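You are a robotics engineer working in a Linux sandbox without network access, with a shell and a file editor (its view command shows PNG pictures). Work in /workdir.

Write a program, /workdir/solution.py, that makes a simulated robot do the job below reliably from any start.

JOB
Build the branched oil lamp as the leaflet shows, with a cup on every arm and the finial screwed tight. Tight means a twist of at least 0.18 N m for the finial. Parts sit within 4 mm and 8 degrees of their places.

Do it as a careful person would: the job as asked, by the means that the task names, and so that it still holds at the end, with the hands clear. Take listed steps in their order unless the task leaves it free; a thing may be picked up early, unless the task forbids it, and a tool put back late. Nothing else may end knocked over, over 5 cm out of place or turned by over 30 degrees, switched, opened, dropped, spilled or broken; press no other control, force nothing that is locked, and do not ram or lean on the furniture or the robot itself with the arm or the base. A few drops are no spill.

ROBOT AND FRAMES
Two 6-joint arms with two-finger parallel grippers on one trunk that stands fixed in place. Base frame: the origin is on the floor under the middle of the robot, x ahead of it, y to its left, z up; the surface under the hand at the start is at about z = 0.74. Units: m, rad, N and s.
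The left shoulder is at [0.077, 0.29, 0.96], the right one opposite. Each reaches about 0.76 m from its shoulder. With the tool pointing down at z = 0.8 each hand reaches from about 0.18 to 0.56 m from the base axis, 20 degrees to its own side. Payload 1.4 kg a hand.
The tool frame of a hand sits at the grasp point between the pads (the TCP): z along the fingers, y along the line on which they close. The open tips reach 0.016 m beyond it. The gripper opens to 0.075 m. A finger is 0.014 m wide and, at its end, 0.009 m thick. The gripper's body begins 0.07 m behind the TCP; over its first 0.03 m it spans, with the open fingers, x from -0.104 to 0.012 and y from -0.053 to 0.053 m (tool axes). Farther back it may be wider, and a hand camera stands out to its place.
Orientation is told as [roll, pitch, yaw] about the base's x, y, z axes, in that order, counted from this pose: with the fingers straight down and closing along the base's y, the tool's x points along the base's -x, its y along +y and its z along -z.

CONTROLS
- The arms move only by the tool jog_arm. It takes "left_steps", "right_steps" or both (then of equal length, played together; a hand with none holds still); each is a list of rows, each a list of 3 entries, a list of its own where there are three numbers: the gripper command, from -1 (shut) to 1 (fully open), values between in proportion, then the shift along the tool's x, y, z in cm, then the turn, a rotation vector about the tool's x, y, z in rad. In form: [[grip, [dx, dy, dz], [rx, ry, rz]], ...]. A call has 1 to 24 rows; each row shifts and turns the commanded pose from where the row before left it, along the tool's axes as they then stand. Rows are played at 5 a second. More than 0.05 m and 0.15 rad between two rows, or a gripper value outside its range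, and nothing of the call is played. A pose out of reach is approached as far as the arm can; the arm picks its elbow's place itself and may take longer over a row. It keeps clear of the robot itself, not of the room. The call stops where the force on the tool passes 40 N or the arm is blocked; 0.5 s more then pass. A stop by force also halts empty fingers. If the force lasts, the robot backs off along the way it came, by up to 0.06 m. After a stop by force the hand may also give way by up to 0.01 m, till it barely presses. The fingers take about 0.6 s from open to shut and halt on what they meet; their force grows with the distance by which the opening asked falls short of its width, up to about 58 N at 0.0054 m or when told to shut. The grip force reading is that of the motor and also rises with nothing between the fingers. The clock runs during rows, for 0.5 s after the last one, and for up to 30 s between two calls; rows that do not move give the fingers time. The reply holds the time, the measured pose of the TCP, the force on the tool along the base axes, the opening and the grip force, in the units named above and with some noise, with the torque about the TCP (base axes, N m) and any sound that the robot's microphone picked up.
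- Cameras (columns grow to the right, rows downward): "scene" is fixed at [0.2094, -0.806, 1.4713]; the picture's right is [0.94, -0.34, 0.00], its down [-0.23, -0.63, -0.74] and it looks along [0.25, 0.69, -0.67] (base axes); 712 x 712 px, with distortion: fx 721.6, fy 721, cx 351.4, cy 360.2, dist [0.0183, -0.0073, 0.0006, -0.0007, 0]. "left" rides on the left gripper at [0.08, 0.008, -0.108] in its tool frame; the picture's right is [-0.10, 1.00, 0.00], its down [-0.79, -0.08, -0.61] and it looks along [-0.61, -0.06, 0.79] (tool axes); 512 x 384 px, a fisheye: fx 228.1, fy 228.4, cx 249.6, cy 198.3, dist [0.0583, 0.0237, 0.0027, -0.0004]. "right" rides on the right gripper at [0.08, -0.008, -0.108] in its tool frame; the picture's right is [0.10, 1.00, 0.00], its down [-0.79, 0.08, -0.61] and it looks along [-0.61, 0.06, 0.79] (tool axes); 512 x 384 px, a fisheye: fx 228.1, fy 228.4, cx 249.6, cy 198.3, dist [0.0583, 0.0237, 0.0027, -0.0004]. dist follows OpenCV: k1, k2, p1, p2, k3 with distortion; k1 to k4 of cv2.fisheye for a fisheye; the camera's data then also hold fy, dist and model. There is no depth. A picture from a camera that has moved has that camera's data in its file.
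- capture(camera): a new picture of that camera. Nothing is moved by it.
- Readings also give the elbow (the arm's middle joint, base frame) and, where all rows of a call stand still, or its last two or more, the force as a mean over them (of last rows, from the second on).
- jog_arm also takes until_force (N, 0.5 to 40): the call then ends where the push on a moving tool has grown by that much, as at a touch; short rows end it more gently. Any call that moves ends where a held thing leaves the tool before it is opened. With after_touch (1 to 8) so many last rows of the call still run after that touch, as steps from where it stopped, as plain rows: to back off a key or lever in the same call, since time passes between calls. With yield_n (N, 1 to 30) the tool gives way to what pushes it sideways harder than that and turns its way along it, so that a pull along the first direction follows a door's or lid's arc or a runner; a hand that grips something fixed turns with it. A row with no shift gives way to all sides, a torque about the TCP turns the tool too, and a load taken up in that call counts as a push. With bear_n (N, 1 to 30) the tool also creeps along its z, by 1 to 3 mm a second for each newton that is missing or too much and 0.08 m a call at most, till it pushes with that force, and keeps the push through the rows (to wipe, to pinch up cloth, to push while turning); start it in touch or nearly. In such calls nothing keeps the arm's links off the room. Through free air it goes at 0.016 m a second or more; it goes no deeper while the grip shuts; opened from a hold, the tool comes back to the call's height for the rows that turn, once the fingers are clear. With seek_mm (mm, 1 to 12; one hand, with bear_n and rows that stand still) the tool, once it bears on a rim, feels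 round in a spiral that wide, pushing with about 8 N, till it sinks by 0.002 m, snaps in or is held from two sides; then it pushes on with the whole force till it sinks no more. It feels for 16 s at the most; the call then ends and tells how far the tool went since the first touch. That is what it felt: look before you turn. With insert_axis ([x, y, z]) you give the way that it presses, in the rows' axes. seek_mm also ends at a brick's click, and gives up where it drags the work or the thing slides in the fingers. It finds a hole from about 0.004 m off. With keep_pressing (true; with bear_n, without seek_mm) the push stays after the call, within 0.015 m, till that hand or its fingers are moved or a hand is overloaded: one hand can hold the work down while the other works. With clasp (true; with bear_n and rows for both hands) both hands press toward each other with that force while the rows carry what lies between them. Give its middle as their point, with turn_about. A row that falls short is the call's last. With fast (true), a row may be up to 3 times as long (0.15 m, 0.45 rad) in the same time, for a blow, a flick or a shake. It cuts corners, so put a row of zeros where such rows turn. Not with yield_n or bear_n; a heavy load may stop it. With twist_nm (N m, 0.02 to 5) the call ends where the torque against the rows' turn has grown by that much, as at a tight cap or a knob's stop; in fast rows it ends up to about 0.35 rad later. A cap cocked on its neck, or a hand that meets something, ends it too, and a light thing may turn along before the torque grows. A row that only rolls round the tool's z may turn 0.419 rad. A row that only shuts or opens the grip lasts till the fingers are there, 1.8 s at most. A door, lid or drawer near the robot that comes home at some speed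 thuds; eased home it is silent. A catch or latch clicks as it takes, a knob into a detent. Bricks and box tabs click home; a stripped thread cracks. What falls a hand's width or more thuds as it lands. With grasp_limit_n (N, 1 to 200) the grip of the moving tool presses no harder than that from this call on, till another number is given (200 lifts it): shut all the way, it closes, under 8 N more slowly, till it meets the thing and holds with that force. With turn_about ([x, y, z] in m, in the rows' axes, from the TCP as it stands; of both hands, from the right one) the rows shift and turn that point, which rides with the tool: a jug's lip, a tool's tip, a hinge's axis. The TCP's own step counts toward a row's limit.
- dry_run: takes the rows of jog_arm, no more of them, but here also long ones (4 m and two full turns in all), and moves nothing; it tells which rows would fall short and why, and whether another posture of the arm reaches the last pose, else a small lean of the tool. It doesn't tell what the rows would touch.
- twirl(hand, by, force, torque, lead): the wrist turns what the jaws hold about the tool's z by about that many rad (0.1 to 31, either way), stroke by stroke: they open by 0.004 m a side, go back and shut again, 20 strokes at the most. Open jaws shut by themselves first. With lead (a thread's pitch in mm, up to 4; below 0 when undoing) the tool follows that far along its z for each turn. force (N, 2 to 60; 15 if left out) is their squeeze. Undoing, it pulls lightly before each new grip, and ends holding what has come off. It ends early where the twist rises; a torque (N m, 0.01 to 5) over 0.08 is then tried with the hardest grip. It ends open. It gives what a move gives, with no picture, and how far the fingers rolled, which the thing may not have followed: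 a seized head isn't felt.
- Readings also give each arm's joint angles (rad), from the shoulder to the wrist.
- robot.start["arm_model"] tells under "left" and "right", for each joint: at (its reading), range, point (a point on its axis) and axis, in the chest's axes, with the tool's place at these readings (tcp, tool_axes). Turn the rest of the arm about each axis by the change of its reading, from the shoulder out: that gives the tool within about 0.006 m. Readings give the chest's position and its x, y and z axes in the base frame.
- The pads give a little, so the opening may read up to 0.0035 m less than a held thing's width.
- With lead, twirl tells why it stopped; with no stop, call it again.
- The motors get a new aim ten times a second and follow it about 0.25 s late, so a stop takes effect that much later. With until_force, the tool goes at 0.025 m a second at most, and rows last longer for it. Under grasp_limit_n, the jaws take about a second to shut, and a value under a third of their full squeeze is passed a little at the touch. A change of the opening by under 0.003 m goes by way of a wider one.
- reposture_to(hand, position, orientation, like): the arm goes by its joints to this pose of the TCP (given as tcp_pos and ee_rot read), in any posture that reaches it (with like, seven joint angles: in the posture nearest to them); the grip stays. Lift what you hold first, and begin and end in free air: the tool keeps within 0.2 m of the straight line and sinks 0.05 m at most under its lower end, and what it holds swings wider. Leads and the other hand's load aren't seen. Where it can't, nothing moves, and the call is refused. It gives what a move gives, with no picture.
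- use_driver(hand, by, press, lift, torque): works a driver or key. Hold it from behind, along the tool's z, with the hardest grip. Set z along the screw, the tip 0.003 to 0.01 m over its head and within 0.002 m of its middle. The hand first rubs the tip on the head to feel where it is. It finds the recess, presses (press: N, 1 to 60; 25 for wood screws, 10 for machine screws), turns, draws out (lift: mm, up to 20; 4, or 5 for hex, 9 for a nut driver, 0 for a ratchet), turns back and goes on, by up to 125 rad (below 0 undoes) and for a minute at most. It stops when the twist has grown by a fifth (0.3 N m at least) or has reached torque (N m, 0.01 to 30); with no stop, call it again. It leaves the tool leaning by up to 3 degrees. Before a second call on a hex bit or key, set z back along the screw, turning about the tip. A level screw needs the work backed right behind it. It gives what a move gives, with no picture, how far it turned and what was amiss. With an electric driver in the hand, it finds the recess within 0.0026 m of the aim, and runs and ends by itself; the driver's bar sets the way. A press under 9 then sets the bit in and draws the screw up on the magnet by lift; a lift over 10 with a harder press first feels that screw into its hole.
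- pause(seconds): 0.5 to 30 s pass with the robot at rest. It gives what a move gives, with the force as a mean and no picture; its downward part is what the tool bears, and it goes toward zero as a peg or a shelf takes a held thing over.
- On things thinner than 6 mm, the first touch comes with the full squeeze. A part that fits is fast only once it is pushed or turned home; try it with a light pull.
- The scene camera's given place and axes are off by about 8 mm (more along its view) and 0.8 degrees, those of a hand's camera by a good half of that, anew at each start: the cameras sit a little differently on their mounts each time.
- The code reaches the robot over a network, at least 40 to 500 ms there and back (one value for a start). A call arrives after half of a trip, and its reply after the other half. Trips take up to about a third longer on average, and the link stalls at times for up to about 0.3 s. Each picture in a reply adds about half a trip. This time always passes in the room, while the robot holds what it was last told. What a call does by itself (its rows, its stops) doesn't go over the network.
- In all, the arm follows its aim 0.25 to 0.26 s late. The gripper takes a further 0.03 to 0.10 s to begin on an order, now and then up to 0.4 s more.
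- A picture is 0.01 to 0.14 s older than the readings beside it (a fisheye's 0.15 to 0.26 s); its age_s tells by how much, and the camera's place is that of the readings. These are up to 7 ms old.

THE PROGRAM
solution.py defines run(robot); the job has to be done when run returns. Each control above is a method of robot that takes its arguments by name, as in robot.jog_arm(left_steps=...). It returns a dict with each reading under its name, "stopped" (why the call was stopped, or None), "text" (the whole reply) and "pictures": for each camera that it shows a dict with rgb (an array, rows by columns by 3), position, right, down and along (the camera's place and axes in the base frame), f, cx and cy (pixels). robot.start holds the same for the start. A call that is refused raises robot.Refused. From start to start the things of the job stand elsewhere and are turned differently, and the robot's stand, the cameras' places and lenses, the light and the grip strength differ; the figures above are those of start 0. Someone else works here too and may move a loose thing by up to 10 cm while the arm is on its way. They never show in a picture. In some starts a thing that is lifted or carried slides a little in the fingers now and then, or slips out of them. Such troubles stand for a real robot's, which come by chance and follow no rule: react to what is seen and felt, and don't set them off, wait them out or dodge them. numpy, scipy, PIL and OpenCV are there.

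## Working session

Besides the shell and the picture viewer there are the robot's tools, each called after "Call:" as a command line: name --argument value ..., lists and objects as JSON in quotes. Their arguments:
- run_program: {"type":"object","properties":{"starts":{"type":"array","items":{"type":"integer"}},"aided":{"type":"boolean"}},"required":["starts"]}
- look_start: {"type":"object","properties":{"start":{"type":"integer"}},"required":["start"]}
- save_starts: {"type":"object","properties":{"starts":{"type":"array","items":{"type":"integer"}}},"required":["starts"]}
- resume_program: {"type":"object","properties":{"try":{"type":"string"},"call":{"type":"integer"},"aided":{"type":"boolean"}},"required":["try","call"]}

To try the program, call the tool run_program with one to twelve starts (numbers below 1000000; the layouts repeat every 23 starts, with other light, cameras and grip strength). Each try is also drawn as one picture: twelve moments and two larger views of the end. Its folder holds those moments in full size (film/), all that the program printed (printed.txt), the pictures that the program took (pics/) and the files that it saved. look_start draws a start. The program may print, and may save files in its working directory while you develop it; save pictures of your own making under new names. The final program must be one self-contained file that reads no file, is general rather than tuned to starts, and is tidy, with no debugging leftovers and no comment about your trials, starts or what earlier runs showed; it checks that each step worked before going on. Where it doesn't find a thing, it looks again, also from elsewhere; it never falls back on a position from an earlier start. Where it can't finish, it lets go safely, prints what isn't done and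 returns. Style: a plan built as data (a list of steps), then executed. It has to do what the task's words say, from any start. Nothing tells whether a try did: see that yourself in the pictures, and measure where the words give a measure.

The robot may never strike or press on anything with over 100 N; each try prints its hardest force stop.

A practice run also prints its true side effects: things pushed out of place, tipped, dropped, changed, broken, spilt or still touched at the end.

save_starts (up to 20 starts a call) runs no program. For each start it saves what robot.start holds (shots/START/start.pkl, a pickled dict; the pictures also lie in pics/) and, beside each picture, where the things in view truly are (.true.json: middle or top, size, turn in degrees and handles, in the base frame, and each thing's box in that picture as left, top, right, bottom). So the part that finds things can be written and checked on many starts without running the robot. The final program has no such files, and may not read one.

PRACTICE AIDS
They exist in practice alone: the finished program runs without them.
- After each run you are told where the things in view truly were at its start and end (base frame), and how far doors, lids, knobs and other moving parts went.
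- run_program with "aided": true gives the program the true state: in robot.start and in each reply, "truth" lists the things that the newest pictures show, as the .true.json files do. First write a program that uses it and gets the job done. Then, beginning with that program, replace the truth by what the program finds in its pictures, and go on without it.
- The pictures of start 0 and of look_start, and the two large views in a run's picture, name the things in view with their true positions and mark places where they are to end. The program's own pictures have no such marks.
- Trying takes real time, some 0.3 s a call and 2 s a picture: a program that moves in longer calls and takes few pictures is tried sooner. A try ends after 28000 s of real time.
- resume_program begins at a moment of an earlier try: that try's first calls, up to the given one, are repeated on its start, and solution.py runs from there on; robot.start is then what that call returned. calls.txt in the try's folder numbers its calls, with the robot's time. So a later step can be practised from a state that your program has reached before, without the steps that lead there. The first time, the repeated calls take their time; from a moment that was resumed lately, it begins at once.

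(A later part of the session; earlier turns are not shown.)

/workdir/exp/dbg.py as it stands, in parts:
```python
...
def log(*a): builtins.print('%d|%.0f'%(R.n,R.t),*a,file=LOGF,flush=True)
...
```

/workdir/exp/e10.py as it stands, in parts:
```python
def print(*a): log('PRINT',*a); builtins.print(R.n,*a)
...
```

Call:
run_program --starts '[25,26,29,24,27,28,38,33]' --aided true

```text
start 25: the program ran to its end; ended at 323 s after 173 calls; force stops 0; side effects: none; picture: runs/023_start25/film.png
truly, at the start (base frame, m): lamp foot middle [0.362, -0.101, 0.849], turned -87.0 degrees; drip dish middle [0.554, -0.332, 0.751], turned 58.0 degrees; short baluster middle [0.314, -0.243, 0.755], turned 55.0 degrees; cross hub middle [0.318, -0.412, 0.749], turned 168.0 degrees; long lamp arm middle [0.283, 0.074, 0.747], turned -122.0 degrees; oil cup middle [0.445, 0.053, 0.754], turned 115.0 degrees; long lamp arm middle [0.203, 0.229, 0.74], turned -9.0 degrees; oil cup middle [0.593, 0.335, 0.754], turned 13.0 degrees; long lamp arm middle [0.304, 0.419, 0.748], turned -3.0 degrees; oil cup middle [0.503, -0.182, 0.754], turned 4.0 degrees; long lamp arm middle [0.583, 0.21, 0.747], turned -170.0 degrees; oil cup middle [0.275, 0.142, 0.754], turned -179.0 degrees; tall baluster middle [0.586, -0.115, 0.77], turned 108.0 degrees; straight hub middle [0.285, -0.543, 0.749], turned 158.0 degrees; short lamp arm middle [0.601, 0.061, 0.747], turned -122.0 degrees; oil cup middle [0.439, 0.138, 0.754], turned -168.0 degrees
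truly, at the end (base frame, m): lamp foot middle [0.362, -0.101, 0.849], turned -87.0 degrees; drip dish middle [0.554, -0.332, 0.751], turned 58.0 degrees; short baluster middle [0.314, -0.243, 0.755], turned 55.0 degrees; cross hub middle [0.318, -0.412, 0.749], turned 168.0 degrees; long lamp arm middle [0.283, 0.074, 0.747], turned -122.0 degrees; oil cup middle [0.445, 0.053, 0.754], turned 115.0 degrees; long lamp arm middle [0.203, 0.229, 0.74], turned -9.0 degrees; oil cup middle [0.593, 0.335, 0.754], turned 13.0 degrees; long lamp arm middle [0.304, 0.419, 0.748], turned -3.0 degrees; oil cup middle [0.503, -0.182, 0.754], turned 4.0 degrees; long lamp arm middle [0.583, 0.21, 0.747], turned -170.0 degrees; oil cup middle [0.275, 0.142, 0.754], turned -179.0 degrees; tall baluster middle [0.586, -0.115, 0.77], turned 108.0 degrees; straight hub middle [0.285, -0.543, 0.749], turned 158.0 degrees; short lamp arm middle [0.601, 0.061, 0.747], turned -122.0 degrees; oil cup middle [0.439, 0.138, 0.754], turned -168.0 degrees
place the foot: the left hand finds no way
place the foot: the left hand finds no way
place the foot: the left hand finds no way
place the foot: the left hand finds no way
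undone ['place the foot'] 9

start 26: the program ran to its end; ended at 1017 s after 475 calls; force stops 0; side effects: none; picture: runs/023_start26/film.png
truly, at the start (base frame, m): lamp foot middle [0.395, -0.114, 0.849], turned 152.0 degrees; drip dish middle [0.586, -0.287, 0.751], turned 76.0 degrees; short baluster middle [0.583, -0.167, 0.755], turned 65.0 degrees; cross hub middle [0.485, -0.563, 0.749], turned 38.0 degrees; long lamp arm middle [0.349, 0.231, 0.747], turned 101.0 degrees; oil cup middle [0.536, -0.017, 0.754], turned -11.0 degrees; long lamp arm middle [0.418, 0.295, 0.769], turned 96.0 degrees; oil cup middle [0.383, 0.072, 0.754], turned 163.0 degrees; long lamp arm middle [0.628, 0.147, 0.747], turned 64.0 degrees; oil cup middle [0.655, -0.086, 0.754], turned 14.0 degrees; long lamp arm middle [0.659, 0.008, 0.748], turned 55.0 degrees; oil cup middle [0.473, 0.062, 0.754], turned -150.0 degrees; tall baluster middle [0.347, -0.424, 0.77], turned -124.0 degrees; straight hub middle [0.617, -0.458, 0.749], turned 96.0 degrees; short lamp arm middle [0.353, 0.414, 0.747], turned -115.0 degrees; oil cup middle [0.654, 0.329, 0.754], turned 111.0 degrees
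truly, at the end (base frame, m): lamp foot middle [0.366, -0.09, 0.849], turned 142.0 degrees; drip dish middle [0.365, -0.091, 0.775], turned 137.0 degrees; short baluster middle [0.366, -0.09, 0.801], turned 24.0 degrees; cross hub middle [0.366, -0.09, 0.825], turned -37.0 degrees; long lamp arm middle [0.349, 0.231, 0.747], turned 101.0 degrees; oil cup middle [0.536, -0.017, 0.754], turned -11.0 degrees; long lamp arm middle [0.418, 0.295, 0.769], turned 96.0 degrees; oil cup middle [0.383, 0.072, 0.754], turned 163.0 degrees; long lamp arm middle [0.628, 0.147, 0.747], turned 64.0 degrees; oil cup middle [0.655, -0.086, 0.754], turned 14.0 degrees; long lamp arm middle [0.659, 0.008, 0.748], turned 55.0 degrees; oil cup middle [0.473, 0.062, 0.754], turned -150.0 degrees; tall baluster middle [0.365, -0.09, 0.864], turned -96.0 degrees; straight hub middle [0.366, -0.09, 0.903], turned 143.0 degrees; oil cup middle [0.654, 0.329, 0.754], turned 111.0 degrees; short lamp arm middle [0.522, 0.221, 0.747], turned -152.0 degrees
mount finial 1 of 1: the finial does not sit on the rod
mount finial 1 of 1: no finial can be taken
mount finial 1 of 1: no finial can be taken
mount finial 1 of 1: no finial can be taken
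undone ['mount finial 1 of 1'] 2

start 29: the program ran to its end; ended at 1452 s after 652 calls; force stops 0; side effects: none; picture: runs/023_start29/film.png
truly, at the start (base frame, m): lamp foot middle [0.438, -0.133, 0.849], turned -66.0 degrees; drip dish middle [0.69, -0.317, 0.751], turned -65.0 degrees; short baluster middle [0.448, -0.581, 0.755], turned -71.0 degrees; cross hub middle [0.463, -0.405, 0.749], turned 4.0 degrees; long lamp arm middle [0.633, 0.363, 0.747], turned -36.0 degrees; oil cup middle [0.484, 0.011, 0.754], turned 30.0 degrees; long lamp arm middle [0.386, 0.43, 0.747], turned -42.0 degrees; oil cup middle [0.363, 0.118, 0.754], turned 34.0 degrees; long lamp arm middle [0.621, -0.078, 0.748], turned 30.0 degrees; oil cup middle [0.592, 0.12, 0.754], turned 69.0 degrees; long lamp arm middle [0.349, 0.218, 0.747], turned 123.0 degrees; oil cup middle [0.333, 0.01, 0.754], turned 176.0 degrees; tall baluster middle [0.354, -0.344, 0.77], turned 79.0 degrees; straight hub middle [0.344, -0.41, 0.749], turned 138.0 degrees; short lamp arm middle [0.513, 0.098, 0.747], turned 178.0 degrees; oil cup middle [0.401, 0.017, 0.754], turned 30.0 degrees
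truly, at the end (base frame, m): lamp foot middle [0.359, -0.113, 0.849], turned -55.0 degrees; drip dish middle [0.359, -0.112, 0.775], turned 1.0 degrees; short baluster middle [0.359, -0.113, 0.801], turned -11.0 degrees; cross hub middle [0.36, -0.113, 0.825], turned 35.0 degrees; long lamp arm middle [0.633, 0.363, 0.747], turned -36.0 degrees; oil cup middle [0.484, 0.011, 0.754], turned 30.0 degrees; long lamp arm middle [0.386, 0.43, 0.747], turned -42.0 degrees; oil cup middle [0.363, 0.118, 0.754], turned 34.0 degrees; long lamp arm middle [0.621, -0.078, 0.748], turned 30.0 degrees; oil cup middle [0.592, 0.12, 0.754], turned 69.0 degrees; long lamp arm middle [0.349, 0.218, 0.747], turned 123.0 degrees; oil cup middle [0.405, -0.495, 0.754], turned 115.0 degrees; tall baluster middle [0.36, -0.113, 0.864], turned 172.0 degrees; straight hub middle [0.36, -0.113, 0.903], turned 125.0 degrees; short lamp arm middle [0.513, 0.098, 0.747], turned 178.0 degrees; oil cup middle [0.349, -0.574, 0.754], turned -58.0 degrees
mount dish 1 of 1: the right hand was held up
mount dish 1 of 1: the right hand was held up
mount short baluster 1 of 1: the short baluster slipped out of the fingers
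mount finial 1 of 1: the right hand was held up
mount finial 1 of 1: the finial does not sit on the rod
mount finial 1 of 1: no finial can be taken
mount finial 1 of 1: no finial can be taken
undone ['mount finial 1 of 1'] 2

start 24: the program ran to its end; ended at 3662 s after 1500 calls; force stops 0; side effects: tree finial on the floor; picture: runs/023_start24/film.png
truly, at the start (base frame, m): lamp foot middle [0.44, -0.14, 0.849], turned -90.0 degrees; drip dish middle [0.627, -0.325, 0.751], turned -115.0 degrees; short baluster middle [0.643, -0.158, 0.755], turned 70.0 degrees; cross hub middle [0.3, -0.182, 0.749], turned 168.0 degrees; long lamp arm middle [0.321, 0.376, 0.747], turned -8.0 degrees; oil cup middle [0.315, -0.029, 0.754], turned 34.0 degrees; long lamp arm middle [0.445, 0.028, 0.747], turned 88.0 degrees; oil cup middle [0.368, 0.054, 0.754], turned -140.0 degrees; long lamp arm middle [0.626, 0.013, 0.748], turned 88.0 degrees; oil cup middle [0.489, -0.296, 0.754], turned -36.0 degrees; long lamp arm middle [0.413, 0.226, 0.769], turned 88.0 degrees; oil cup middle [0.574, -0.15, 0.754], turned -69.0 degrees; tall baluster middle [0.361, -0.415, 0.77], turned 123.0 degrees; straight hub middle [0.335, -0.362, 0.749], turned -179.0 degrees; short lamp arm middle [0.453, 0.206, 0.77], turned 88.0 degrees; oil cup middle [0.53, 0.009, 0.754], turned 58.0 degrees
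truly, at the end (base frame, m): lamp foot middle [0.368, -0.108, 0.849], turned -58.0 degrees; drip dish middle [0.368, -0.108, 0.775], turned -125.0 degrees; short baluster middle [0.369, -0.108, 0.801], turned 81.0 degrees; cross hub middle [0.368, -0.109, 0.825], turned 124.0 degrees; long lamp arm middle [0.405, -0.163, 0.841], turned -56.0 degrees; long lamp arm middle [0.422, -0.072, 0.841], turned 34.0 degrees; oil cup middle [0.307, -0.019, 0.87], turned -142.0 degrees; long lamp arm middle [0.331, -0.054, 0.841], turned 124.0 degrees; oil cup middle [0.457, -0.048, 0.871], turned 8.0 degrees; long lamp arm middle [0.314, -0.146, 0.841], turned -146.0 degrees; oil cup middle [0.429, -0.198, 0.87], turned -54.0 degrees; tall baluster middle [0.367, -0.109, 0.864], turned 147.0 degrees; straight hub middle [0.368, -0.108, 0.903], turned -53.0 degrees; short lamp arm middle [0.339, -0.071, 0.92], turned 127.0 degrees; short lamp arm middle [0.397, -0.146, 0.92], turned -53.0 degrees; oil cup middle [0.411, -0.165, 0.949], turned -34.0 degrees
place the foot: the cross hub is not where it was
place the foot: the left hand was held up
mount dish 1 of 1: the right hand was held up
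mount long arm 3 of 4: the long arm does not sit in the fingers as it should
mount long arm 4 of 4: the long arm slipped out of the fingers
mount short arm 2 of 2: the left hand was held up
inspect the lamp: the cup does not sit on the long arm
mount cup 6 of 6: the cup is not where it was
mount cup 6 of 6: the right hand was held up
inspect the lamp: the cup does not sit on the short arm
mount cup 6 of 6: no cup can be taken
mount cup 6 of 6: no cup can be taken
undone ['mount cup 6 of 6'] 4

start 27: the program ran to its end; ended at 3745 s after 1526 calls; force stops 0; side effects: tree finial on the floor; picture: runs/023_start27/film.png
truly, at the start (base frame, m): lamp foot middle [0.527, 0.03, 0.849], turned -106.0 degrees; drip dish middle [0.703, -0.151, 0.751], turned 105.0 degrees; short baluster middle [0.362, -0.207, 0.755], turned 133.0 degrees; cross hub middle [0.734, -0.363, 0.749], turned -1.0 degrees; long lamp arm middle [0.374, 0.408, 0.769], turned 91.0 degrees; oil cup middle [0.543, 0.159, 0.754], turned 173.0 degrees; long lamp arm middle [0.414, 0.409, 0.769], turned 91.0 degrees; oil cup middle [0.63, 0.196, 0.754], turned -112.0 degrees; long lamp arm middle [0.454, 0.409, 0.769], turned 91.0 degrees; oil cup middle [0.337, 0.143, 0.754], turned 97.0 degrees; long lamp arm middle [0.592, 0.285, 0.747], turned 10.0 degrees; oil cup middle [0.487, 0.239, 0.754], turned -6.0 degrees; tall baluster middle [0.457, -0.15, 0.77], turned -58.0 degrees; straight hub middle [0.373, -0.063, 0.749], turned 19.0 degrees; short lamp arm middle [0.412, 0.24, 0.747], turned 6.0 degrees; oil cup middle [0.364, 0.055, 0.754], turned -108.0 degrees
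truly, at the end (base frame, m): lamp foot middle [0.363, -0.102, 0.849], turned -38.0 degrees; drip dish middle [0.363, -0.102, 0.775], turned 123.0 degrees; short baluster middle [0.363, -0.103, 0.801], turned -122.0 degrees; cross hub middle [0.363, -0.102, 0.825], turned 58.0 degrees; long lamp arm middle [0.398, -0.047, 0.841], turned 58.0 degrees; oil cup middle [0.42, -0.011, 0.87], turned 110.0 degrees; long lamp arm middle [0.308, -0.067, 0.842], turned 148.0 degrees; oil cup middle [0.424, -0.139, 0.949], turned 172.0 degrees; long lamp arm middle [0.328, -0.158, 0.841], turned -122.0 degrees; oil cup middle [0.273, -0.045, 0.871], turned 33.0 degrees; long lamp arm middle [0.419, -0.137, 0.841], turned -32.0 degrees; oil cup middle [0.303, -0.067, 0.949], turned 4.0 degrees; tall baluster middle [0.363, -0.103, 0.864], turned -93.0 degrees; straight hub middle [0.363, -0.102, 0.903], turned -31.0 degrees; short lamp arm middle [0.323, -0.078, 0.92], turned 149.0 degrees; oil cup middle [0.307, -0.194, 0.87], turned -112.0 degrees
mount short baluster 1 of 1: the bowl is not where it was
mount cross hub 1 of 1: the right hand was held up
mount cross hub 1 of 1: the right hand was held up
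mount long arm 4 of 4: the right hand was held up
mount long arm 4 of 4: the right hand was held up
mount cup 4 of 6: the left hand was held up
mount short arm 1 of 2: the right hand was held up
mount short arm 1 of 2: the right hand was held up
mount finial 1 of 1: the finial does not sit on the rod
mount finial 1 of 1: no finial can be taken
mount finial 1 of 1: no finial can be taken
mount finial 1 of 1: no finial can be taken
undone ['mount finial 1 of 1'] 2

start 28: the program ran to its end; ended at 2947 s after 1346 calls; force stops 0; side effects: none; picture: runs/023_start28/film.png
truly, at the start (base frame, m): lamp foot middle [0.543, -0.008, 0.849], turned -147.0 degrees; drip dish middle [0.591, -0.283, 0.751], turned 33.0 degrees; short baluster middle [0.403, -0.077, 0.755], turned -14.0 degrees; cross hub middle [0.534, -0.436, 0.749], turned -172.0 degrees; long lamp arm middle [0.341, 0.304, 0.747], turned 117.0 degrees; oil cup middle [0.379, -0.162, 0.754], turned 14.0 degrees; long lamp arm middle [0.354, 0.239, 0.747], turned -17.0 degrees; oil cup middle [0.315, -0.021, 0.754], turned 89.0 degrees; long lamp arm middle [0.403, 0.456, 0.748], turned 54.0 degrees; oil cup middle [0.51, 0.16, 0.754], turned -98.0 degrees; long lamp arm middle [0.656, 0.19, 0.747], turned 55.0 degrees; oil cup middle [0.675, 0.318, 0.754], turned 154.0 degrees; tall baluster middle [0.661, -0.453, 0.77], turned -77.0 degrees; straight hub middle [0.412, -0.385, 0.749], turned 98.0 degrees; short lamp arm middle [0.608, 0.137, 0.747], turned 164.0 degrees; oil cup middle [0.62, -0.153, 0.754], turned -18.0 degrees
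truly, at the end (base frame, m): lamp foot middle [0.362, -0.107, 0.849], turned -138.0 degrees; drip dish middle [0.363, -0.107, 0.775], turned 41.0 degrees; short baluster middle [0.362, -0.107, 0.801], turned 8.0 degrees; cross hub middle [0.362, -0.107, 0.825], turned -138.0 degrees; long lamp arm middle [0.411, -0.063, 0.841], turned 42.0 degrees; long lamp arm middle [0.318, -0.058, 0.841], turned 132.0 degrees; long lamp arm middle [0.407, -0.155, 0.841], turned -48.0 degrees; oil cup middle [0.443, -0.035, 0.87], turned -104.0 degrees; long lamp arm middle [0.314, -0.151, 0.841], turned -138.0 degrees; tall baluster middle [0.363, -0.107, 0.864], turned -40.0 degrees; arm holder middle [0.49, 0.34, 0.751], turned -90.0 degrees
place the foot: the cup is not where it was
mount long arm 4 of 4: the left hand was held up
mount long arm 4 of 4: the left hand was held up
mount cup 1 of 6: the right hand was held up
mount cup 6 of 6: the left hand was held up
mount finial 1 of 1: the finial does not sit on the rod
mount finial 1 of 1: no finial can be taken
mount finial 1 of 1: no finial can be taken
mount finial 1 of 1: no finial can be taken
undone ['mount finial 1 of 1'] 2

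start 38: the program ran to its end; ended at 2685 s after 1096 calls; force stops 0; side effects: none; picture: runs/023_start38/film.png
truly, at the start (base frame, m): lamp foot middle [0.578, 0.023, 0.849], turned 86.0 degrees; drip dish middle [0.669, -0.243, 0.751], turned 74.0 degrees; short baluster middle [0.429, -0.407, 0.755], turned 38.0 degrees; cross hub middle [0.329, -0.163, 0.749], turned 45.0 degrees; long lamp arm middle [0.323, 0.494, 0.748], turned -147.0 degrees; oil cup middle [0.344, -0.078, 0.754], turned -121.0 degrees; long lamp arm middle [0.319, 0.057, 0.747], turned -76.0 degrees; oil cup middle [0.619, 0.277, 0.754], turned -93.0 degrees; long lamp arm middle [0.315, 0.212, 0.747], turned -20.0 degrees; oil cup middle [0.414, 0.183, 0.754], turned -84.0 degrees; long lamp arm middle [0.501, 0.187, 0.747], turned -76.0 degrees; oil cup middle [0.312, 0.239, 0.754], turned 174.0 degrees; tall baluster middle [0.56, -0.174, 0.77], turned 57.0 degrees; straight hub middle [0.477, -0.265, 0.749], turned 48.0 degrees; short lamp arm middle [0.379, 0.488, 0.747], turned 26.0 degrees; oil cup middle [0.433, 0.029, 0.754], turned 92.0 degrees
truly, at the end (base frame, m): lamp foot middle [0.365, -0.109, 0.849], turned 139.0 degrees; drip dish middle [0.364, -0.109, 0.775], turned 102.0 degrees; short baluster middle [0.366, -0.108, 0.801], turned 74.0 degrees; cross hub middle [0.365, -0.109, 0.825], turned -131.0 degrees; long lamp arm middle [0.322, -0.158, 0.841], turned -131.0 degrees; oil cup middle [0.294, -0.19, 0.87], turned 29.0 degrees; long lamp arm middle [0.415, -0.152, 0.841], turned -41.0 degrees; oil cup middle [0.418, -0.156, 0.949], turned -156.0 degrees; long lamp arm middle [0.316, -0.065, 0.841], turned 139.0 degrees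; oil cup middle [0.437, -0.028, 0.87], turned -50.0 degrees; long lamp arm middle [0.409, -0.06, 0.841], turned 49.0 degrees; oil cup middle [0.447, -0.18, 0.87], turned 121.0 degrees; tall baluster middle [0.366, -0.109, 0.864], turned 39.0 degrees; straight hub middle [0.365, -0.109, 0.903], turned 139.0 degrees; short lamp arm middle [0.33, -0.078, 0.92], turned 139.0 degrees; oil cup middle [0.285, -0.038, 0.87], turned 85.0 degrees
mount long arm 3 of 4: the right hand was held up
mount cup 3 of 6: the left hand was held up
mount short arm 2 of 2: the left hand was held up
mount short arm 2 of 2: the left hand was held up
mount cup 6 of 6: the left hand was held up
undone [] 0

start 33: the program ran to its end; ended at 281 s after 127 calls; force stops 0; side effects: none; picture: runs/023_start33/film.png
truly, at the start (base frame, m): lamp foot middle [0.375, -0.133, 0.849], turned -84.0 degrees; drip dish middle [0.681, -0.097, 0.751], turned -56.0 degrees; short baluster middle [0.427, -0.009, 0.755], turned -47.0 degrees; cross hub middle [0.227, -0.07, 0.749], turned -131.0 degrees; long lamp arm middle [0.361, 0.248, 0.747], turned -114.0 degrees; oil cup middle [0.336, 0.103, 0.754], turned -155.0 degrees; long lamp arm middle [0.565, 0.249, 0.747], turned -48.0 degrees; oil cup middle [0.23, 0.112, 0.754], turned 5.0 degrees; long lamp arm middle [0.581, 0.408, 0.748], turned -177.0 degrees; oil cup middle [0.566, 0.126, 0.754], turned 112.0 degrees; long lamp arm middle [0.4, 0.431, 0.769], turned 83.0 degrees; oil cup middle [0.493, 0.193, 0.754], turned 154.0 degrees; tall baluster middle [0.433, -0.352, 0.77], turned -135.0 degrees; straight hub middle [0.332, -0.315, 0.749], turned -139.0 degrees; short lamp arm middle [0.441, 0.084, 0.747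], turned -163.0 degrees; oil cup middle [0.291, 0.016, 0.754], turned 109.0 degrees
truly, at the end (base frame, m): lamp foot middle [0.375, -0.133, 0.849], turned -84.0 degrees; drip dish middle [0.681, -0.097, 0.751], turned -56.0 degrees; short baluster middle [0.458, -0.274, 0.755], turned -62.0 degrees; cross hub middle [0.263, -0.12, 0.749], turned -127.0 degrees; long lamp arm middle [0.361, 0.248, 0.747], turned -114.0 degrees; oil cup middle [0.336, 0.103, 0.754], turned -155.0 degrees; long lamp arm middle [0.565, 0.249, 0.747], turned -48.0 degrees; oil cup middle [0.23, 0.112, 0.754], turned 5.0 degrees; long lamp arm middle [0.581, 0.408, 0.748], turned -177.0 degrees; oil cup middle [0.566, 0.126, 0.754], turned 112.0 degrees; long lamp arm middle [0.4, 0.431, 0.769], turned 83.0 degrees; oil cup middle [0.493, 0.193, 0.754], turned 154.0 degrees; tall baluster middle [0.433, -0.352, 0.77], turned -135.0 degrees; straight hub middle [0.332, -0.315, 0.749], turned -139.0 degrees; short lamp arm middle [0.441, 0.084, 0.747], turned -163.0 degrees; oil cup middle [0.291, 0.016, 0.754], turned 109.0 degrees
place the foot: the short baluster slipped out of the fingers
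place the foot: the cross hub is not where it was
place the foot: the right hand was held up
place the foot: the right hand was held up
undone ['place the foot'] 21
```

```bash
cd /workdir; grep -h "rss" runs/023*/log.txt | awk '{print $NF}' | sort -n | tail -1; for s in 38 26; do echo "== $s"; awk '/> finial/{f=1} f' runs/023_start$s/log.txt | grep -v "  fit\|== \|settle" | cut -c1-420 | head -32; done
```

```text
1046
== 38
1047|2552  > finial right pinch [-2.51  5.    7.53] depth 13.177527199909292 q [ -0.51  40.29  91.66  47.79  91.18 -77.23]
1053|2567   off [-3.05 -0.18 10.   -0.27  0.37  0.02]
1060|2584   off [1.47 0.12 4.18 2.93 1.31 0.01]
1063|2589   FIN above on rod [ 0.57 -2.1  12.02 -0.38 -0.1   0.09] over bowl [-1.52  1.96 12.36] tool [  1.27  -0.73 240.38] F [ 0.4  0.8 -1.9] w 26.3 q [  40.3   17.1   85.    77.8   93.8 -102. ]
1064|2592   tap [0. 0.] [ 0.02  1.72 -0.71] [1.6 1.7 3.6]
1065|2594   tap [-0.52  0.47] [-0.36  1.94 -0.93] [2.6 3.5 7.2]
1066|2596   tap [ 0.09 -0.99] [-0.68  0.42 -0.72] [3.1 2.8 3.7]
1067|2598   tap [0.74 0.96] [ 1.32  2.33 -0.71] [0.4 1.3 4.5]
1070|2603   FIN rest on rod [-0.36 -1.21  9.15 -0.35  0.33  0.14] over bowl [-0.3   1.65 10.  ] tool [  2.37  -1.24 237.73] F [-0.9 -1.5 -0.7] w 26.3 q [  40.3   16.6   86.6   76.1   94.2 -102. ]
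1071|2635    STOP twirl the arm has no room for the strokes
1071|2635   twirl the arm has no room for the strokes ['fingers rolled: 3.718', 'strokes: 5', 'stopped: the arm has no room for the strokes'] moved [   4.78  -11.76    4.05    0.11   -0.86 -127.25] lag [ 1.5  -4.67 -0.45] torque [-0.02, -0.02, 0.0]
1073|2635   FIN twirl 0 on rod [ 0.01 -1.26 10.36 -0.66  1.29  0.12] over bowl [-0.83  1.49 11.21] tool [ 12.84   6.46 234.87] F [ 0.1  0.5 -0.8] w 25.9 q [ 27.3  17.4  85.   76.5  93.8 117.7]
1074|2638   idle [-0.75  0.66 -1.03 -0.19  0.02 -0.4 ]
1075|2639   regrip w 24.3 [-0.02, -0.04, -0.01]
1076|2643   twist test ["right joints allow a turn about the tool's z of: [0.0, -4.189]"] [-10.71   5.12   0.18   1.02   2.04   3.47] [0.0, 0.0, -0.03]
1079|2644   FIN end on rod [-0.87 -1.63 11.3   0.69  0.77 -0.02] over bowl [ 0.03  2.71 12.3 ] tool [ 17.86  -3.83 236.61] F [-1.48  0.41 -0.44] w 42.5 q [ 24.2  16.8  85.8  76.1  91.4 117.7]
1080|2647    glide [ 11.1 -12.4   2. ] F [-10.  -4.  -6.] w 42.5
1082|2647   sits [-1.29 -3.39 14.91  0.52 -3.87  5.7 ]
1089|2664   sits [-0.54  0.92 -0.41 -1.22 -2.29  3.03]
1089|2664    done real 1875 cpu 140 rss 357
1089|2664    true off [('foot', array([  1.6,  -0.9, -96.9])), ('finial', None)]
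1095|2679   sits [-0.2  -0.88  0.27  1.4  -2.55 -0.25]
1095|2679   sits [-0.12 -0.39  0.6  -0.23 -0.02  1.37]
1095|2679   sits [-0.65  0.02 -0.36  2.07 -3.47  0.01]
1095|2679   sits [-0.62  0.7  -1.01 -1.86 -3.63  0.25]
1095|2679   sits [ 0.71 -0.47  1.07  2.4  -3.06  0.33]
1095|2679   sits [-0.23  0.92  1.4  -1.52  0.53 -2.41]
1096|2685    done real 1888 cpu 142 rss 357
1096|2685    true off [('foot', array([  1.1,  -0.8, -96.9]))]
1096|2685 end real 1888 wait 1706 cpu 142
== 26
359|774  > finial right pinch [-1.84  1.68  7.2 ] depth 11.768398947487986 q [20.53 61.46 52.17 60.93 88.67 87.57]
366|791   off [ 0.34  3.8   7.8   1.49  2.81 -0.02]
372|804   off [ 1.15  1.8   6.84 -0.28 -0.67  0.06]
377|816   FIN above on rod [-2.53 -2.08 11.85  0.15  0.12  0.08] over bowl [ 2.19  2.35 12.25] tool [  3.18   0.79 240.08] F [ 0.1  0.3 -1.9] w 25.9 q [  43.5   15.7   86.3   72.6   90.8 -104.2]
378|818   tap [0. 0.] [-0.82 -0.41  0.58] [1.9 2.6 2.7]
379|820   tap [-0.52  0.47] [-1.29 -0.21  0.25] [3.1 4.  7.8]
380|821   tap [ 0.09 -0.99] [-0.35 -0.41  0.38] [2.1 2.6 4.8]
381|823   tap [0.74 0.96] [0.32 1.05 0.02] [-0.4 -0.3  4.4]
384|828   FIN rest on rod [-0.54 -0.82  8.59  0.02  0.79 -0.15] over bowl [0.28 0.93 8.6 ] tool [  1.24  -0.72 237.02] F [-0.3 -0.7  2.2] w 25.9 q [  43.5   14.7   88.1   71.4   90.9 -104. ]
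385|849    STOP twirl the grip shut on nothing
385|849   twirl the grip shut on nothing ['heard: thud', 'stops so far: 2', 'fingers rolled: 3.665', 'strokes: 2', 'stopped: the grip shut on nothing'] moved [   5.27   -2.26    0.73    0.05   -0.67 -127.17] lag [-1.06  0.94 -3.18] torque [0.01, 0.01, 0.04]
387|849   FIN twirl 0 on rod [-0.54 -0.85  8.4   0.08  0.81 -0.15] over bowl [0.29 0.95 8.43] tool [  4.63   1.56 234.17] F [0.06 0.   0.12] w 0.2 q [ 29.7  14.4  88.6  71.7  89.5 115.2]
388|851   idle [-0.31  0.18 -0.    0.    0.    0.  ]
389|852   regrip w 0.2 [0.01, 0.02, 0.01]
390|855   twist test ["right joints allow a turn about the tool's z of: [0.0, -4.189]", 'stops so far: 2'] [-12.79   6.67   0.33   0.78   1.12   5.24] [-0.02, -0.09, 0.02]
393|856   FIN end on rod [-1.32 -1.45  5.88  0.8  -1.17 -0.32] over bowl [1.35 2.01 5.35] tool [ 10.71  -9.6  234.06] F [-0.01  0.2  -0.31] w 41.8 q [ 27.   14.   89.4  71.6  87.9 117.6]
394|858    glide [ 8.7 -8.5  4.4] F [-3. -1. -2.] w 41.8
403|874   sits [-2.76 -0.31 -3.91  5.39  2.39  2.74]
403|874 checkpoint 403 real 635 wait 538 cpu 49
474|1008    done real 713 cpu 60 rss 355
474|1008    true off [('foot', array([  3. ,  -2.1, -97.1]))]
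475|1017 end real 721 wait 607 cpu 66
```

```bash
cd /workdir; for s in 24 27 28 29; do echo "== $s"; awk '/> finial/{f=1} f' runs/023_start$s/log.txt | grep  "finial right\|FIN\| twirl \| tap\|twist test\|regrip\|PRINT" | cut -c1-300 | head -16; done; ls runs/023_start38/ov | tail -22 | tr '\n' ' '
```

```text
== 24
1167|2780  > finial right pinch [-2.75 -1.7   7.35] depth 10.12702177532741 q [-27.9   51.4   72.01  56.83  91.57  68.31]
1183|2818   FIN above on rod [ 1.09  0.29 11.88 -0.15  0.1  -0.06] over bowl [-0.75  1.06 12.87] tool [  2.84  -1.71 241.9 ] F [-0.2 -0.9 -1.8] w 26.2 q [  38.9   16.8   84.7   77.7   91.8 -103.1]
1184|2820   tap [0. 0.] [-0.32 -0.28 -4.2 ] [1.3 1.9 2.6]
1185|2822   tap [-0.52  0.47] [-1.62  0.01 -4.11] [3.1 2.6 2.2]
1186|2824   tap [ 0.09 -0.99] [-0.83 -1.18 -3.9 ] [1.3 1.4 1.2]
1187|2826   tap [0.74 0.96] [-0.32  0.32 -4.19] [1.3 1.4 2.6]
1190|2831   FIN rest on rod [ 0.28  0.07  5.75 -0.27  0.65 -0.03] over bowl [-0.26  0.44  7.06] tool [  3.15  -2.11 235.83] F [-0.9  0.1 -1.9] w 26.2 q [  38.6   16.9   86.    76.5   91.5 -103.4]
1191|2900   twirl None ['fingers rolled: 3.718', 'strokes: 5'] moved [   1.03    2.62   28.73    0.96   -0.94 -125.61] lag [1.58 1.76 6.86] torque [-0.06, 0.12, 0.05]
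1193|2900   FIN twirl 0 on rod [ 0.09  0.08  4.97 -1.41 -0.19  0.05] over bowl [-0.14  0.22  5.61] tool [  2.76  -3.13 206.54] F [0.05 1.34 1.39] w 75.2 q [ 24.8  15.2  94.3  70.3  90.5 117.3]
1194|2956    STOP twirl the arm has no room for the strokes
1194|2956   twirl the arm has no room for the strokes ['fingers rolled: 0.052', 'strokes: 3', 'stopped: the arm has no room for the strokes'] moved [-3.46 -1.46  0.51 -1.49  1.19  0.6 ] lag [1.58 1.76 6.86] torque [-0.15, 0.02, 0.05]
1196|2956   FIN twirl 1 on rod [-0.01  0.35  6.35 -0.64 -0.4  -0.01] over bowl [-0.5  -0.08  7.33] tool [  0.68  -6.74 207.37] F [0.4 1.  2.4] w 51.5 q [ 24.3  12.8  97.7  67.4  90.2 117.3]
1198|2959   regrip w 51.0 [-0.06, -0.08, 0.03]
1199|2964   twist test ["right joints allow a turn about the tool's z of: [0.0, -4.189]"] [-2.82  1.29 -1.7   1.53  3.23  1.68] [-0.43, -0.07, 0.1]
1202|2965   FIN end on rod [ 0.02 -0.03  6.55  0.96 -1.13  0.13] over bowl [0.07 0.18 6.96] tool [  3.17 -10.15 208.44] F [-0.43  5.38  2.78] w 51.0 q [ 22.   12.4  98.5  66.7  86.5 116.3]
1311|3258   tap [0. 0.] [ 0.02 -0.75 -6.16]
== 27
1208|3017  > finial right pinch [-4.54  2.04  7.07] depth 16.36182598333617 q [-0.52 55.18 63.77 59.82 92.66 69.74]
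1224|3053   FIN above on rod [-2.49 -1.86 16.45 -0.57 -1.5   0.03] over bowl [-3.04  0.96 18.07] tool [ -4.45   5.78 248.49] F [ 1.   0.7 -0.4] w 26.6 q [ 28.8  16.   83.6  79.4  93.9 101.2]
1225|3056   tap [0. 0.] [-0.51 -0.4  -2.4 ] [1.9 1.1 3.5]
1226|3058   tap [-0.52  0.47] [-1.1   0.39 -2.47] [1.2 0.9 4. ]
1227|3060   tap [ 0.09 -0.99] [-0.62 -1.86 -2.46] [2.4 2.5 3.7]
1228|3062   tap [0.74 0.96] [-0.24  1.87 -2.53] [3.  1.5 4.6]
1231|3066   FIN rest on rod [ 2.24 -5.72  4.42  0.63  0.83 -0.13] over bowl [-3.28 -5.26  5.33] tool [ -4.63  -0.59 237.65] F [-2.9 -1.7 -2.7] w 26.6 q [ 27.6  15.5  86.8  76.   91.9 100. ]
1232|3117    STOP twirl the grip shut on nothing
1232|3117   twirl the grip shut on nothing ['heard: thud, thud, thud', 'fingers rolled: 0.0', 'strokes: 0', 'stopped: the grip shut on nothing'] moved [-2.38  1.49 11.03  0.42  0.6  17.39] lag [1.05 0.31 4.01] torque [0.02, 0.05, 0.02]
1234|3117   FIN twirl 0 on rod [ 2.24 -5.72  4.42  0.63  0.83 -0.13] over bowl [-3.22 -5.29  4.95] tool [ -0.51  -3.38 225.07] F [0.87 0.38 0.2 ] w 7.2 q [ 27.4  13.2  92.4  72.9  91.2 117.3]
1236|3125   regrip w 7.5 [0.01, -0.06, -0.02]
1237|3129   twist test ["right joints allow a turn about the tool's z of: [0.0, -4.189]"] [-3.5   0.96  0.86  1.95  3.4   2.46] [-0.11, -0.04, 0.05]
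1240|3131   FIN end on rod [ 1.96 -5.31  2.49 -0.8   0.86 -0.17] over bowl [-2.99 -4.57  2.87] tool [  4.04 -13.18 224.51] F [ 0.6   1.53 -0.37] w 41.8 q [ 24.4  12.9  93.5  72.3  88.5 117.6]
== 28
1082|2378  > finial right pinch [-3.44 -3.84  7.46] depth 13.433594818933893 q [-33.46  37.14  96.6   45.72  90.68  43.6 ]
1099|2414   FIN above on rod [ 1.67  1.12 13.1  -0.2   0.31 -0.14] over bowl [-1.47  1.7  13.21] tool [  1.11  -0.68 241.98] F [ 1.4  1.  -0.1] w 26.1 q [  40.7   14.6   88.1   75.7   93.2 -100.2]
1100|2416   tap [0. 0.] [-0.65  0.03 -2.18] [4.8 5.6 7. ]
1101|2418   tap [-0.52  0.47] [-0.57  0.12 -2.07] [2.4 1.9 3.9]
1102|2420   tap [ 0.09 -0.99] [-0.07 -0.57 -1.65] [0.5 1.7 3.7]
1103|2422   tap [0.74 0.96] [-0.04  0.45 -1.68] [3.  3.4 5.9]
1106|2427   FIN rest on rod [ 1.19  0.02  7.09 -0.25 -0.11 -0.09] over bowl [-0.33  1.52  7.52] tool [  1.98  -1.34 236.75] F [0.2 1.3 0.3] w 25.9 q [  40.2   14.3   89.6   74.2   92.8 -100.8]
1107|2470    STOP twirl the force on the tool changed by as much as was asked; the commanded p
1107|2470   twirl the force on the tool changed by as much as was asked; the commanded pose is now the measured one ['stopped: the force on the tool changed by as much as was asked; the commanded pose is now the measured one', 'fingers rolled: 3.683', 'strokes: 3'] moved [   1.18   -2.62  -25.42   -
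1109|2470   FIN twirl 0 on rod [ 0.8  -0.03  6.22 -1.32  0.32  0.77] over bowl [-0.22  1.03  6.81] tool [ -1.68   1.04 262.88] F [ 0.   0.2 -0.1] w 74.6 q [ 26.9  12.9  84.7  80.5  92.3 117.5]
1111|2474   regrip w 0.1 [0.02, 0.0, -0.07]
1112|2477   twist test ["right joints allow a turn about the tool's z of: [0.0, -4.189]"] [-6.84  3.77  0.74  1.41  2.77  2.69] [0.04, -0.02, 0.03]
1115|2478   FIN end on rod [ 0.25  0.14  6.28 -1.07  2.95  1.66] over bowl [-0.33  0.21  7.33] tool [  3.66  -6.96 271.03] F [-1.51  0.47  1.22] w 41.7 q [ 23.8  11.4  85.4  79.8  89.4 117.6]
== 29
418|951  > finial right pinch [-2.57  0.77  7.25] depth 10.685784410293198 q [-13.76  62.13  51.8   65.13  89.64  92.47]
434|985   FIN above on rod [ 2.77 -5.32 12.18 -0.42 -0.19 -0.12] over bowl [-1.08  6.26 12.51] tool [  1.58   4.15 241.21] F [-0.5 -0.4 -2.1] w 25.6 q [  40.8   14.9   87.2   75.7   91.  -102.5]
435|988   tap [0. 0.] [ 0.41 -0.36 -3.16] [2.3 1.2 0.9]
436|990   tap [-0.52  0.47] [-2.07  0.75 -5.7 ] [1.7 1.7 1.7]
437|991   tap [ 0.09 -0.99] [-0.74 -0.88 -5.15] [ 2.3  2.2 -0.1]
438|993   tap [0.74 0.96] [ 0.76  1.26 -3.33] [3.2 0.5 3.2]
441|998   FIN rest on rod [-0.3   1.68  3.03  0.41  0.24  0.04] over bowl [-0.13 -1.29  3.15] tool [  1.58  -2.58 232.45] F [ 1.1  0.9 -1.3] w 25.6 q [  40.2   14.5   89.5   74.3   91.2 -103.3]
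442|1037    STOP twirl the arm has no room for the strokes
442|1037   twirl the arm has no room for the strokes ['stops so far: 2', 'fingers rolled: 3.718', 'strokes: 5', 'stopped: the arm has no room for the strokes'] moved [  -0.41    7.41    3.71    0.46    0.49 -125.91] lag [4.1  3.32 2.33] torque [-0.14, 0.07, 0.02]
444|1037   FIN twirl 0 on rod [-0.53  2.14  3.    0.42  0.38  0.17] over bowl [-0.01 -2.01  3.3 ] tool [ -0.44  -4.28 228.18] F [4.8 3.4 2.9] w 26.7 q [ 26.2  10.5  95.2  72.   90.4 116.8]
446|1041   regrip w 26.3 [0.01, 0.09, 0.04]
447|1044   twist test ["right joints allow a turn about the tool's z of: [0.0, -4.189]", 'stops so far: 2'] [-2.49  1.22  0.03  1.77  2.65  1.95] [-0.18, -0.22, 0.07]
450|1046   FIN end on rod [-0.54  2.22  2.8   0.29  0.63  0.5 ] over bowl [-0.04 -2.1   3.85] tool [ -0.18  -4.69 228.21] F [0.94 0.33 0.16] w 42.0 q [ 24.5  10.6  95.8  71.7  87.2 116.7]
0995.jpg 1000.jpg 1004.jpg 1007.jpg 1011.jpg 1016.jpg 1019.jpg 1025.jpg 1035.jpg 1039.jpg 1042.jpg 1047.jpg 1050.jpg 1053.jpg 1060.jpg 1063.jpg 1070.jpg 1073.jpg 1079.jpg 1082.jpg 1089.jpg 1095.jpg 
```

```bash
cd /workdir; cat ov.py; python3 - <<'EOF'
import cv2,numpy as np,glob
rows=[]
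for s,ns in (('38',['1063','1070','1073','1079']),('26',['0377','0384','0387'])):
    for n in ns:
        f=glob.glob(f'/workdir/runs/023_start{s}/ov/{n}*.jpg')[0]; im=cv2.imread(f); rows.append(np.pad(im[:,:512],((0,0),(0,max(0,512-im.shape[1])),(0,0))))
rows.append(rows[0]*0)
cv2.imwrite('v/m.png',np.vstack([np.hstack(rows[i:i+2]) for i in range(0,8,2)]))
EOF
```

```text
import sys,glob,cv2,numpy as np
d=sys.argv[1]; d=glob.glob(f'runs/{d}*')[0]
fs=[f for p in sys.argv[2:] for f in sorted(glob.glob(f'{d}/ov/{p}.jpg'))]
ims=[cv2.imread(f) for f in fs]; W=1536; rows=[];cur=[]
for im in ims:
    if sum(i.shape[1] for i in cur)+im.shape[1]>W: rows.append(cur);cur=[]
    cur.append(im)
rows.append(cur); w=max(sum(i.shape[1] for i in r) for r in rows)
cv2.imwrite('v/m.png',np.vstack([np.pad(np.hstack(r),((0,0),(0,w-sum(i.shape[1] for i in r)),(0,0))) for r in rows]))
```

View /workdir/v/m.png

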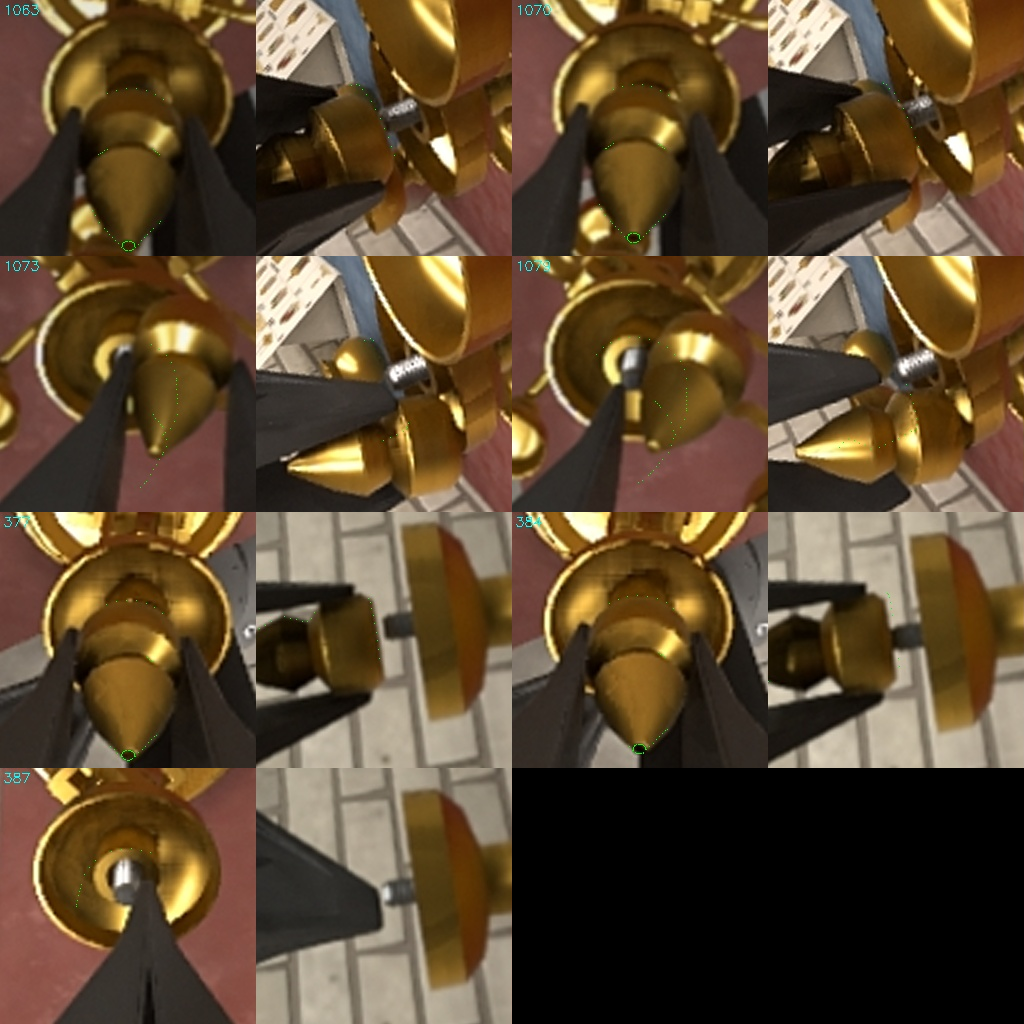

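```bash
cd /workdir; cat > ovs.py <<'EOF'
import cv2,numpy as np,glob,sys
# ovs.py RUN start:n,n,n ... [-w width]
run=sys.argv[1]; rows=[]; W=512
for a in sys.argv[2:]:
    if a.startswith('w='): W=int(a[2:]); continue
    s,ns=a.split(':')
    for n in ns.split(','):
        for f in sorted(glob.glob(f'/workdir/runs/{run}_start{s}/ov/{int(n):04d}*.jpg'))[:1]:
            im=cv2.imread(f)[:,:W]; rows.append(np.pad(im,((0,0),(0,W-im.shape[1]),(0,0))))
k=max(1536//W,1)
while len(rows)%k: rows.append(rows[0]*0)
cv2.imwrite('v/m.png',np.vstack([np.hstack(rows[i:i+k]) for i in range(0,len(rows),k)]))
EOF
python3 ovs.py 023 24:1183,1190,1193 28:1099,1106,1109 29:434,441,444 27:1224,1231 38:1089
```

```text
(no output)
```

View /workdir/v/m.png

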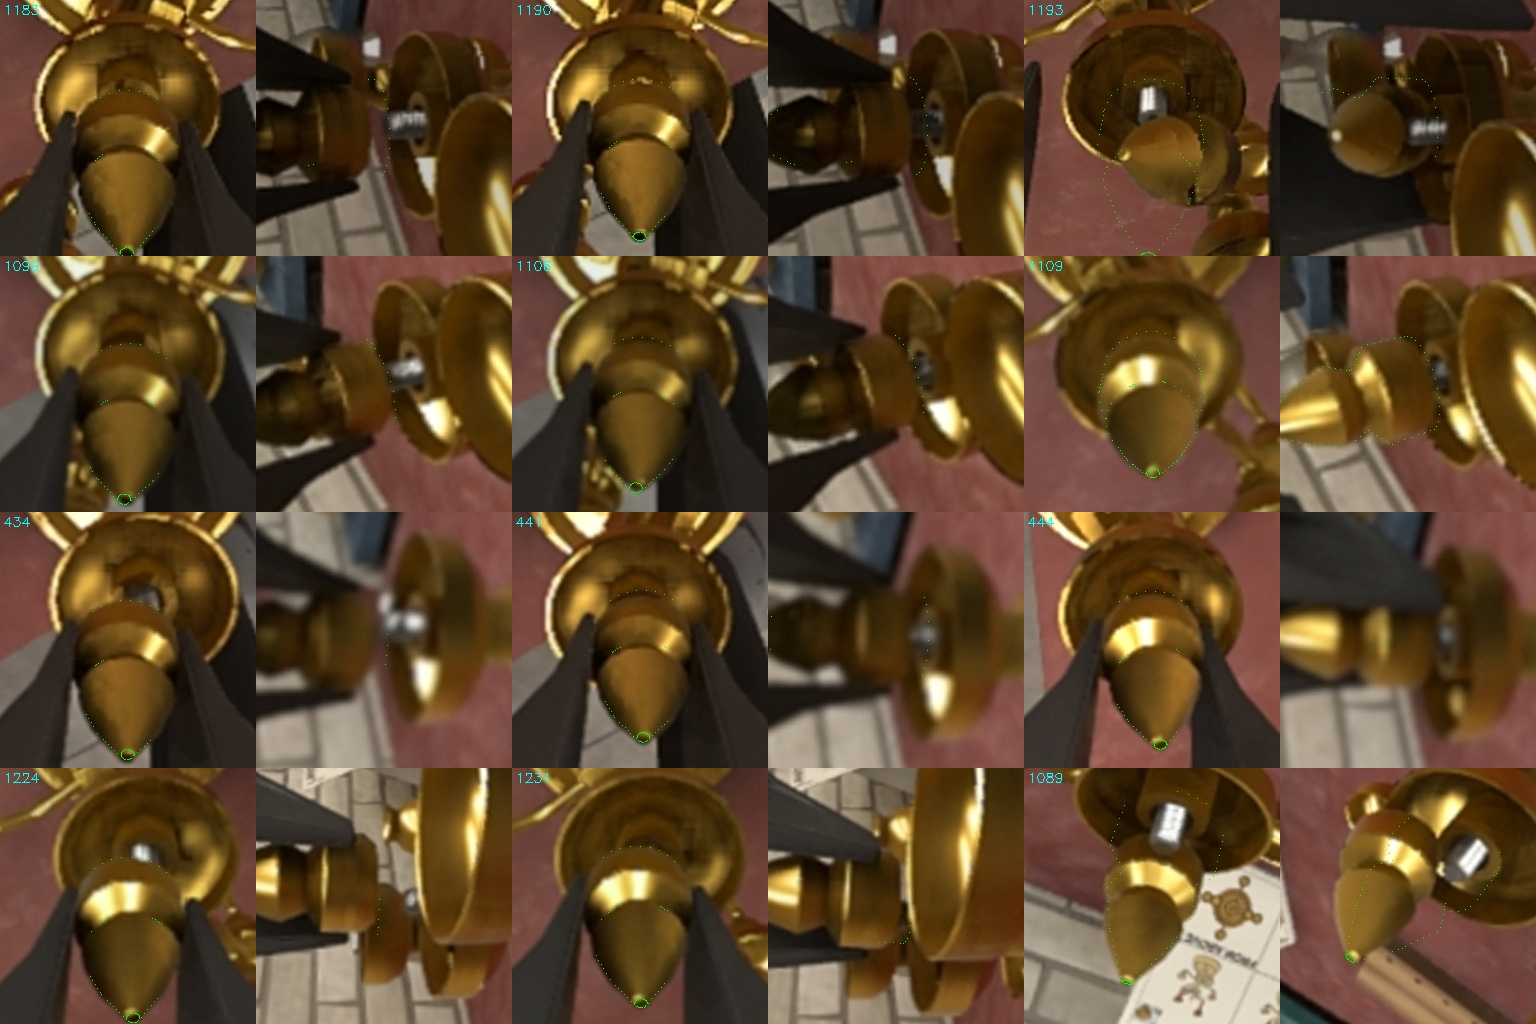

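```bash
cd /workdir; for s in 24 27 28 29 33 38; do echo "== $s"; grep -B6 "PRINT.*held up" runs/023_start$s/log.txt | grep "settle\|PRINT" | awk '/PRINT/{print prev " <<" $0} {prev=$0}' | cut -c1-200; done; python3 - <<'EOF'
import re,glob,numpy as np
n=[0,0,0,0]; first=[];last=[]
for f in glob.glob('/workdir/runs/023*/log.txt'):
    for l in open(f):
        if 'settle' in l:
            v=[np.array(x.split(),float) for x in re.findall(r'\[([^\]]*)\]',l)]
            n[len(v)]+=1
            if v: first.append(np.linalg.norm(v[0])); last.append(np.linalg.norm(v[-1]))
print(n,np.percentile(first,[50,75,90,97,99]),np.percentile(last,[50,75,90,97,99]))
EOF
```

```text
== 24
== 27
== 28
== 29
== 33
== 38
[0, 227, 238, 120] [1.88148877 3.14006369 4.46743205 6.48506945 8.80808136] [0.87749644 1.2083046  1.8346657  3.86040792 5.07002993]
```

```bash
cd /workdir; for s in 24 27 28 29 33 38; do echo "== $s"; awk '/ > /{last=$0} /settle/{prev=$0} /PRINT.*held up/{print substr(last,1,110); print "      " prev}' runs/023_start$s/log.txt | cut -c1-200; done
```

```text
== 24
== 27
== 28
== 29
== 33
== 38
```

```bash
cd /workdir; grep -c PRINT runs/023_start24/log.txt; grep -n "Trouble\|checkpoint" runs/023_start24/log.txt | head; cat runs/023_start24/printed.txt | head -20; grep -n "def print" solution.py; sed -n '/^def carry_out/,/^def run/p' solution.py | grep -n print
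```

```text
0
5:55|118 checkpoint boot real 145 wait 82 cpu 22
9:60|130 checkpoint 60 real 153 wait 87 cpu 23
36:109|250 checkpoint 109 real 227 wait 156 cpu 27
71:154|364 checkpoint 154 real 286 wait 210 cpu 31
262:421|989 checkpoint 421 real 708 wait 591 cpu 69
348:540|1306 checkpoint 540 real 914 wait 764 cpu 101
609:895|2130 checkpoint 895 real 1491 wait 1307 cpu 136
place the foot: the cross hub is not where it was
place the foot: the left hand was held up
mount dish 1 of 1: the right hand was held up
mount long arm 3 of 4: the long arm does not sit in the fingers as it should
mount long arm 4 of 4: the long arm slipped out of the fingers
mount short arm 2 of 2: the left hand was held up
inspect the lamp: the cup does not sit on the long arm
mount cup 6 of 6: the cup is not where it was
mount cup 6 of 6: the right hand was held up
inspect the lamp: the cup does not sit on the short arm
mount cup 6 of 6: no cup can be taken
mount cup 6 of 6: no cup can be taken
undone ['mount cup 6 of 6'] 4
10:            print(f'{name}: {trouble}')
```

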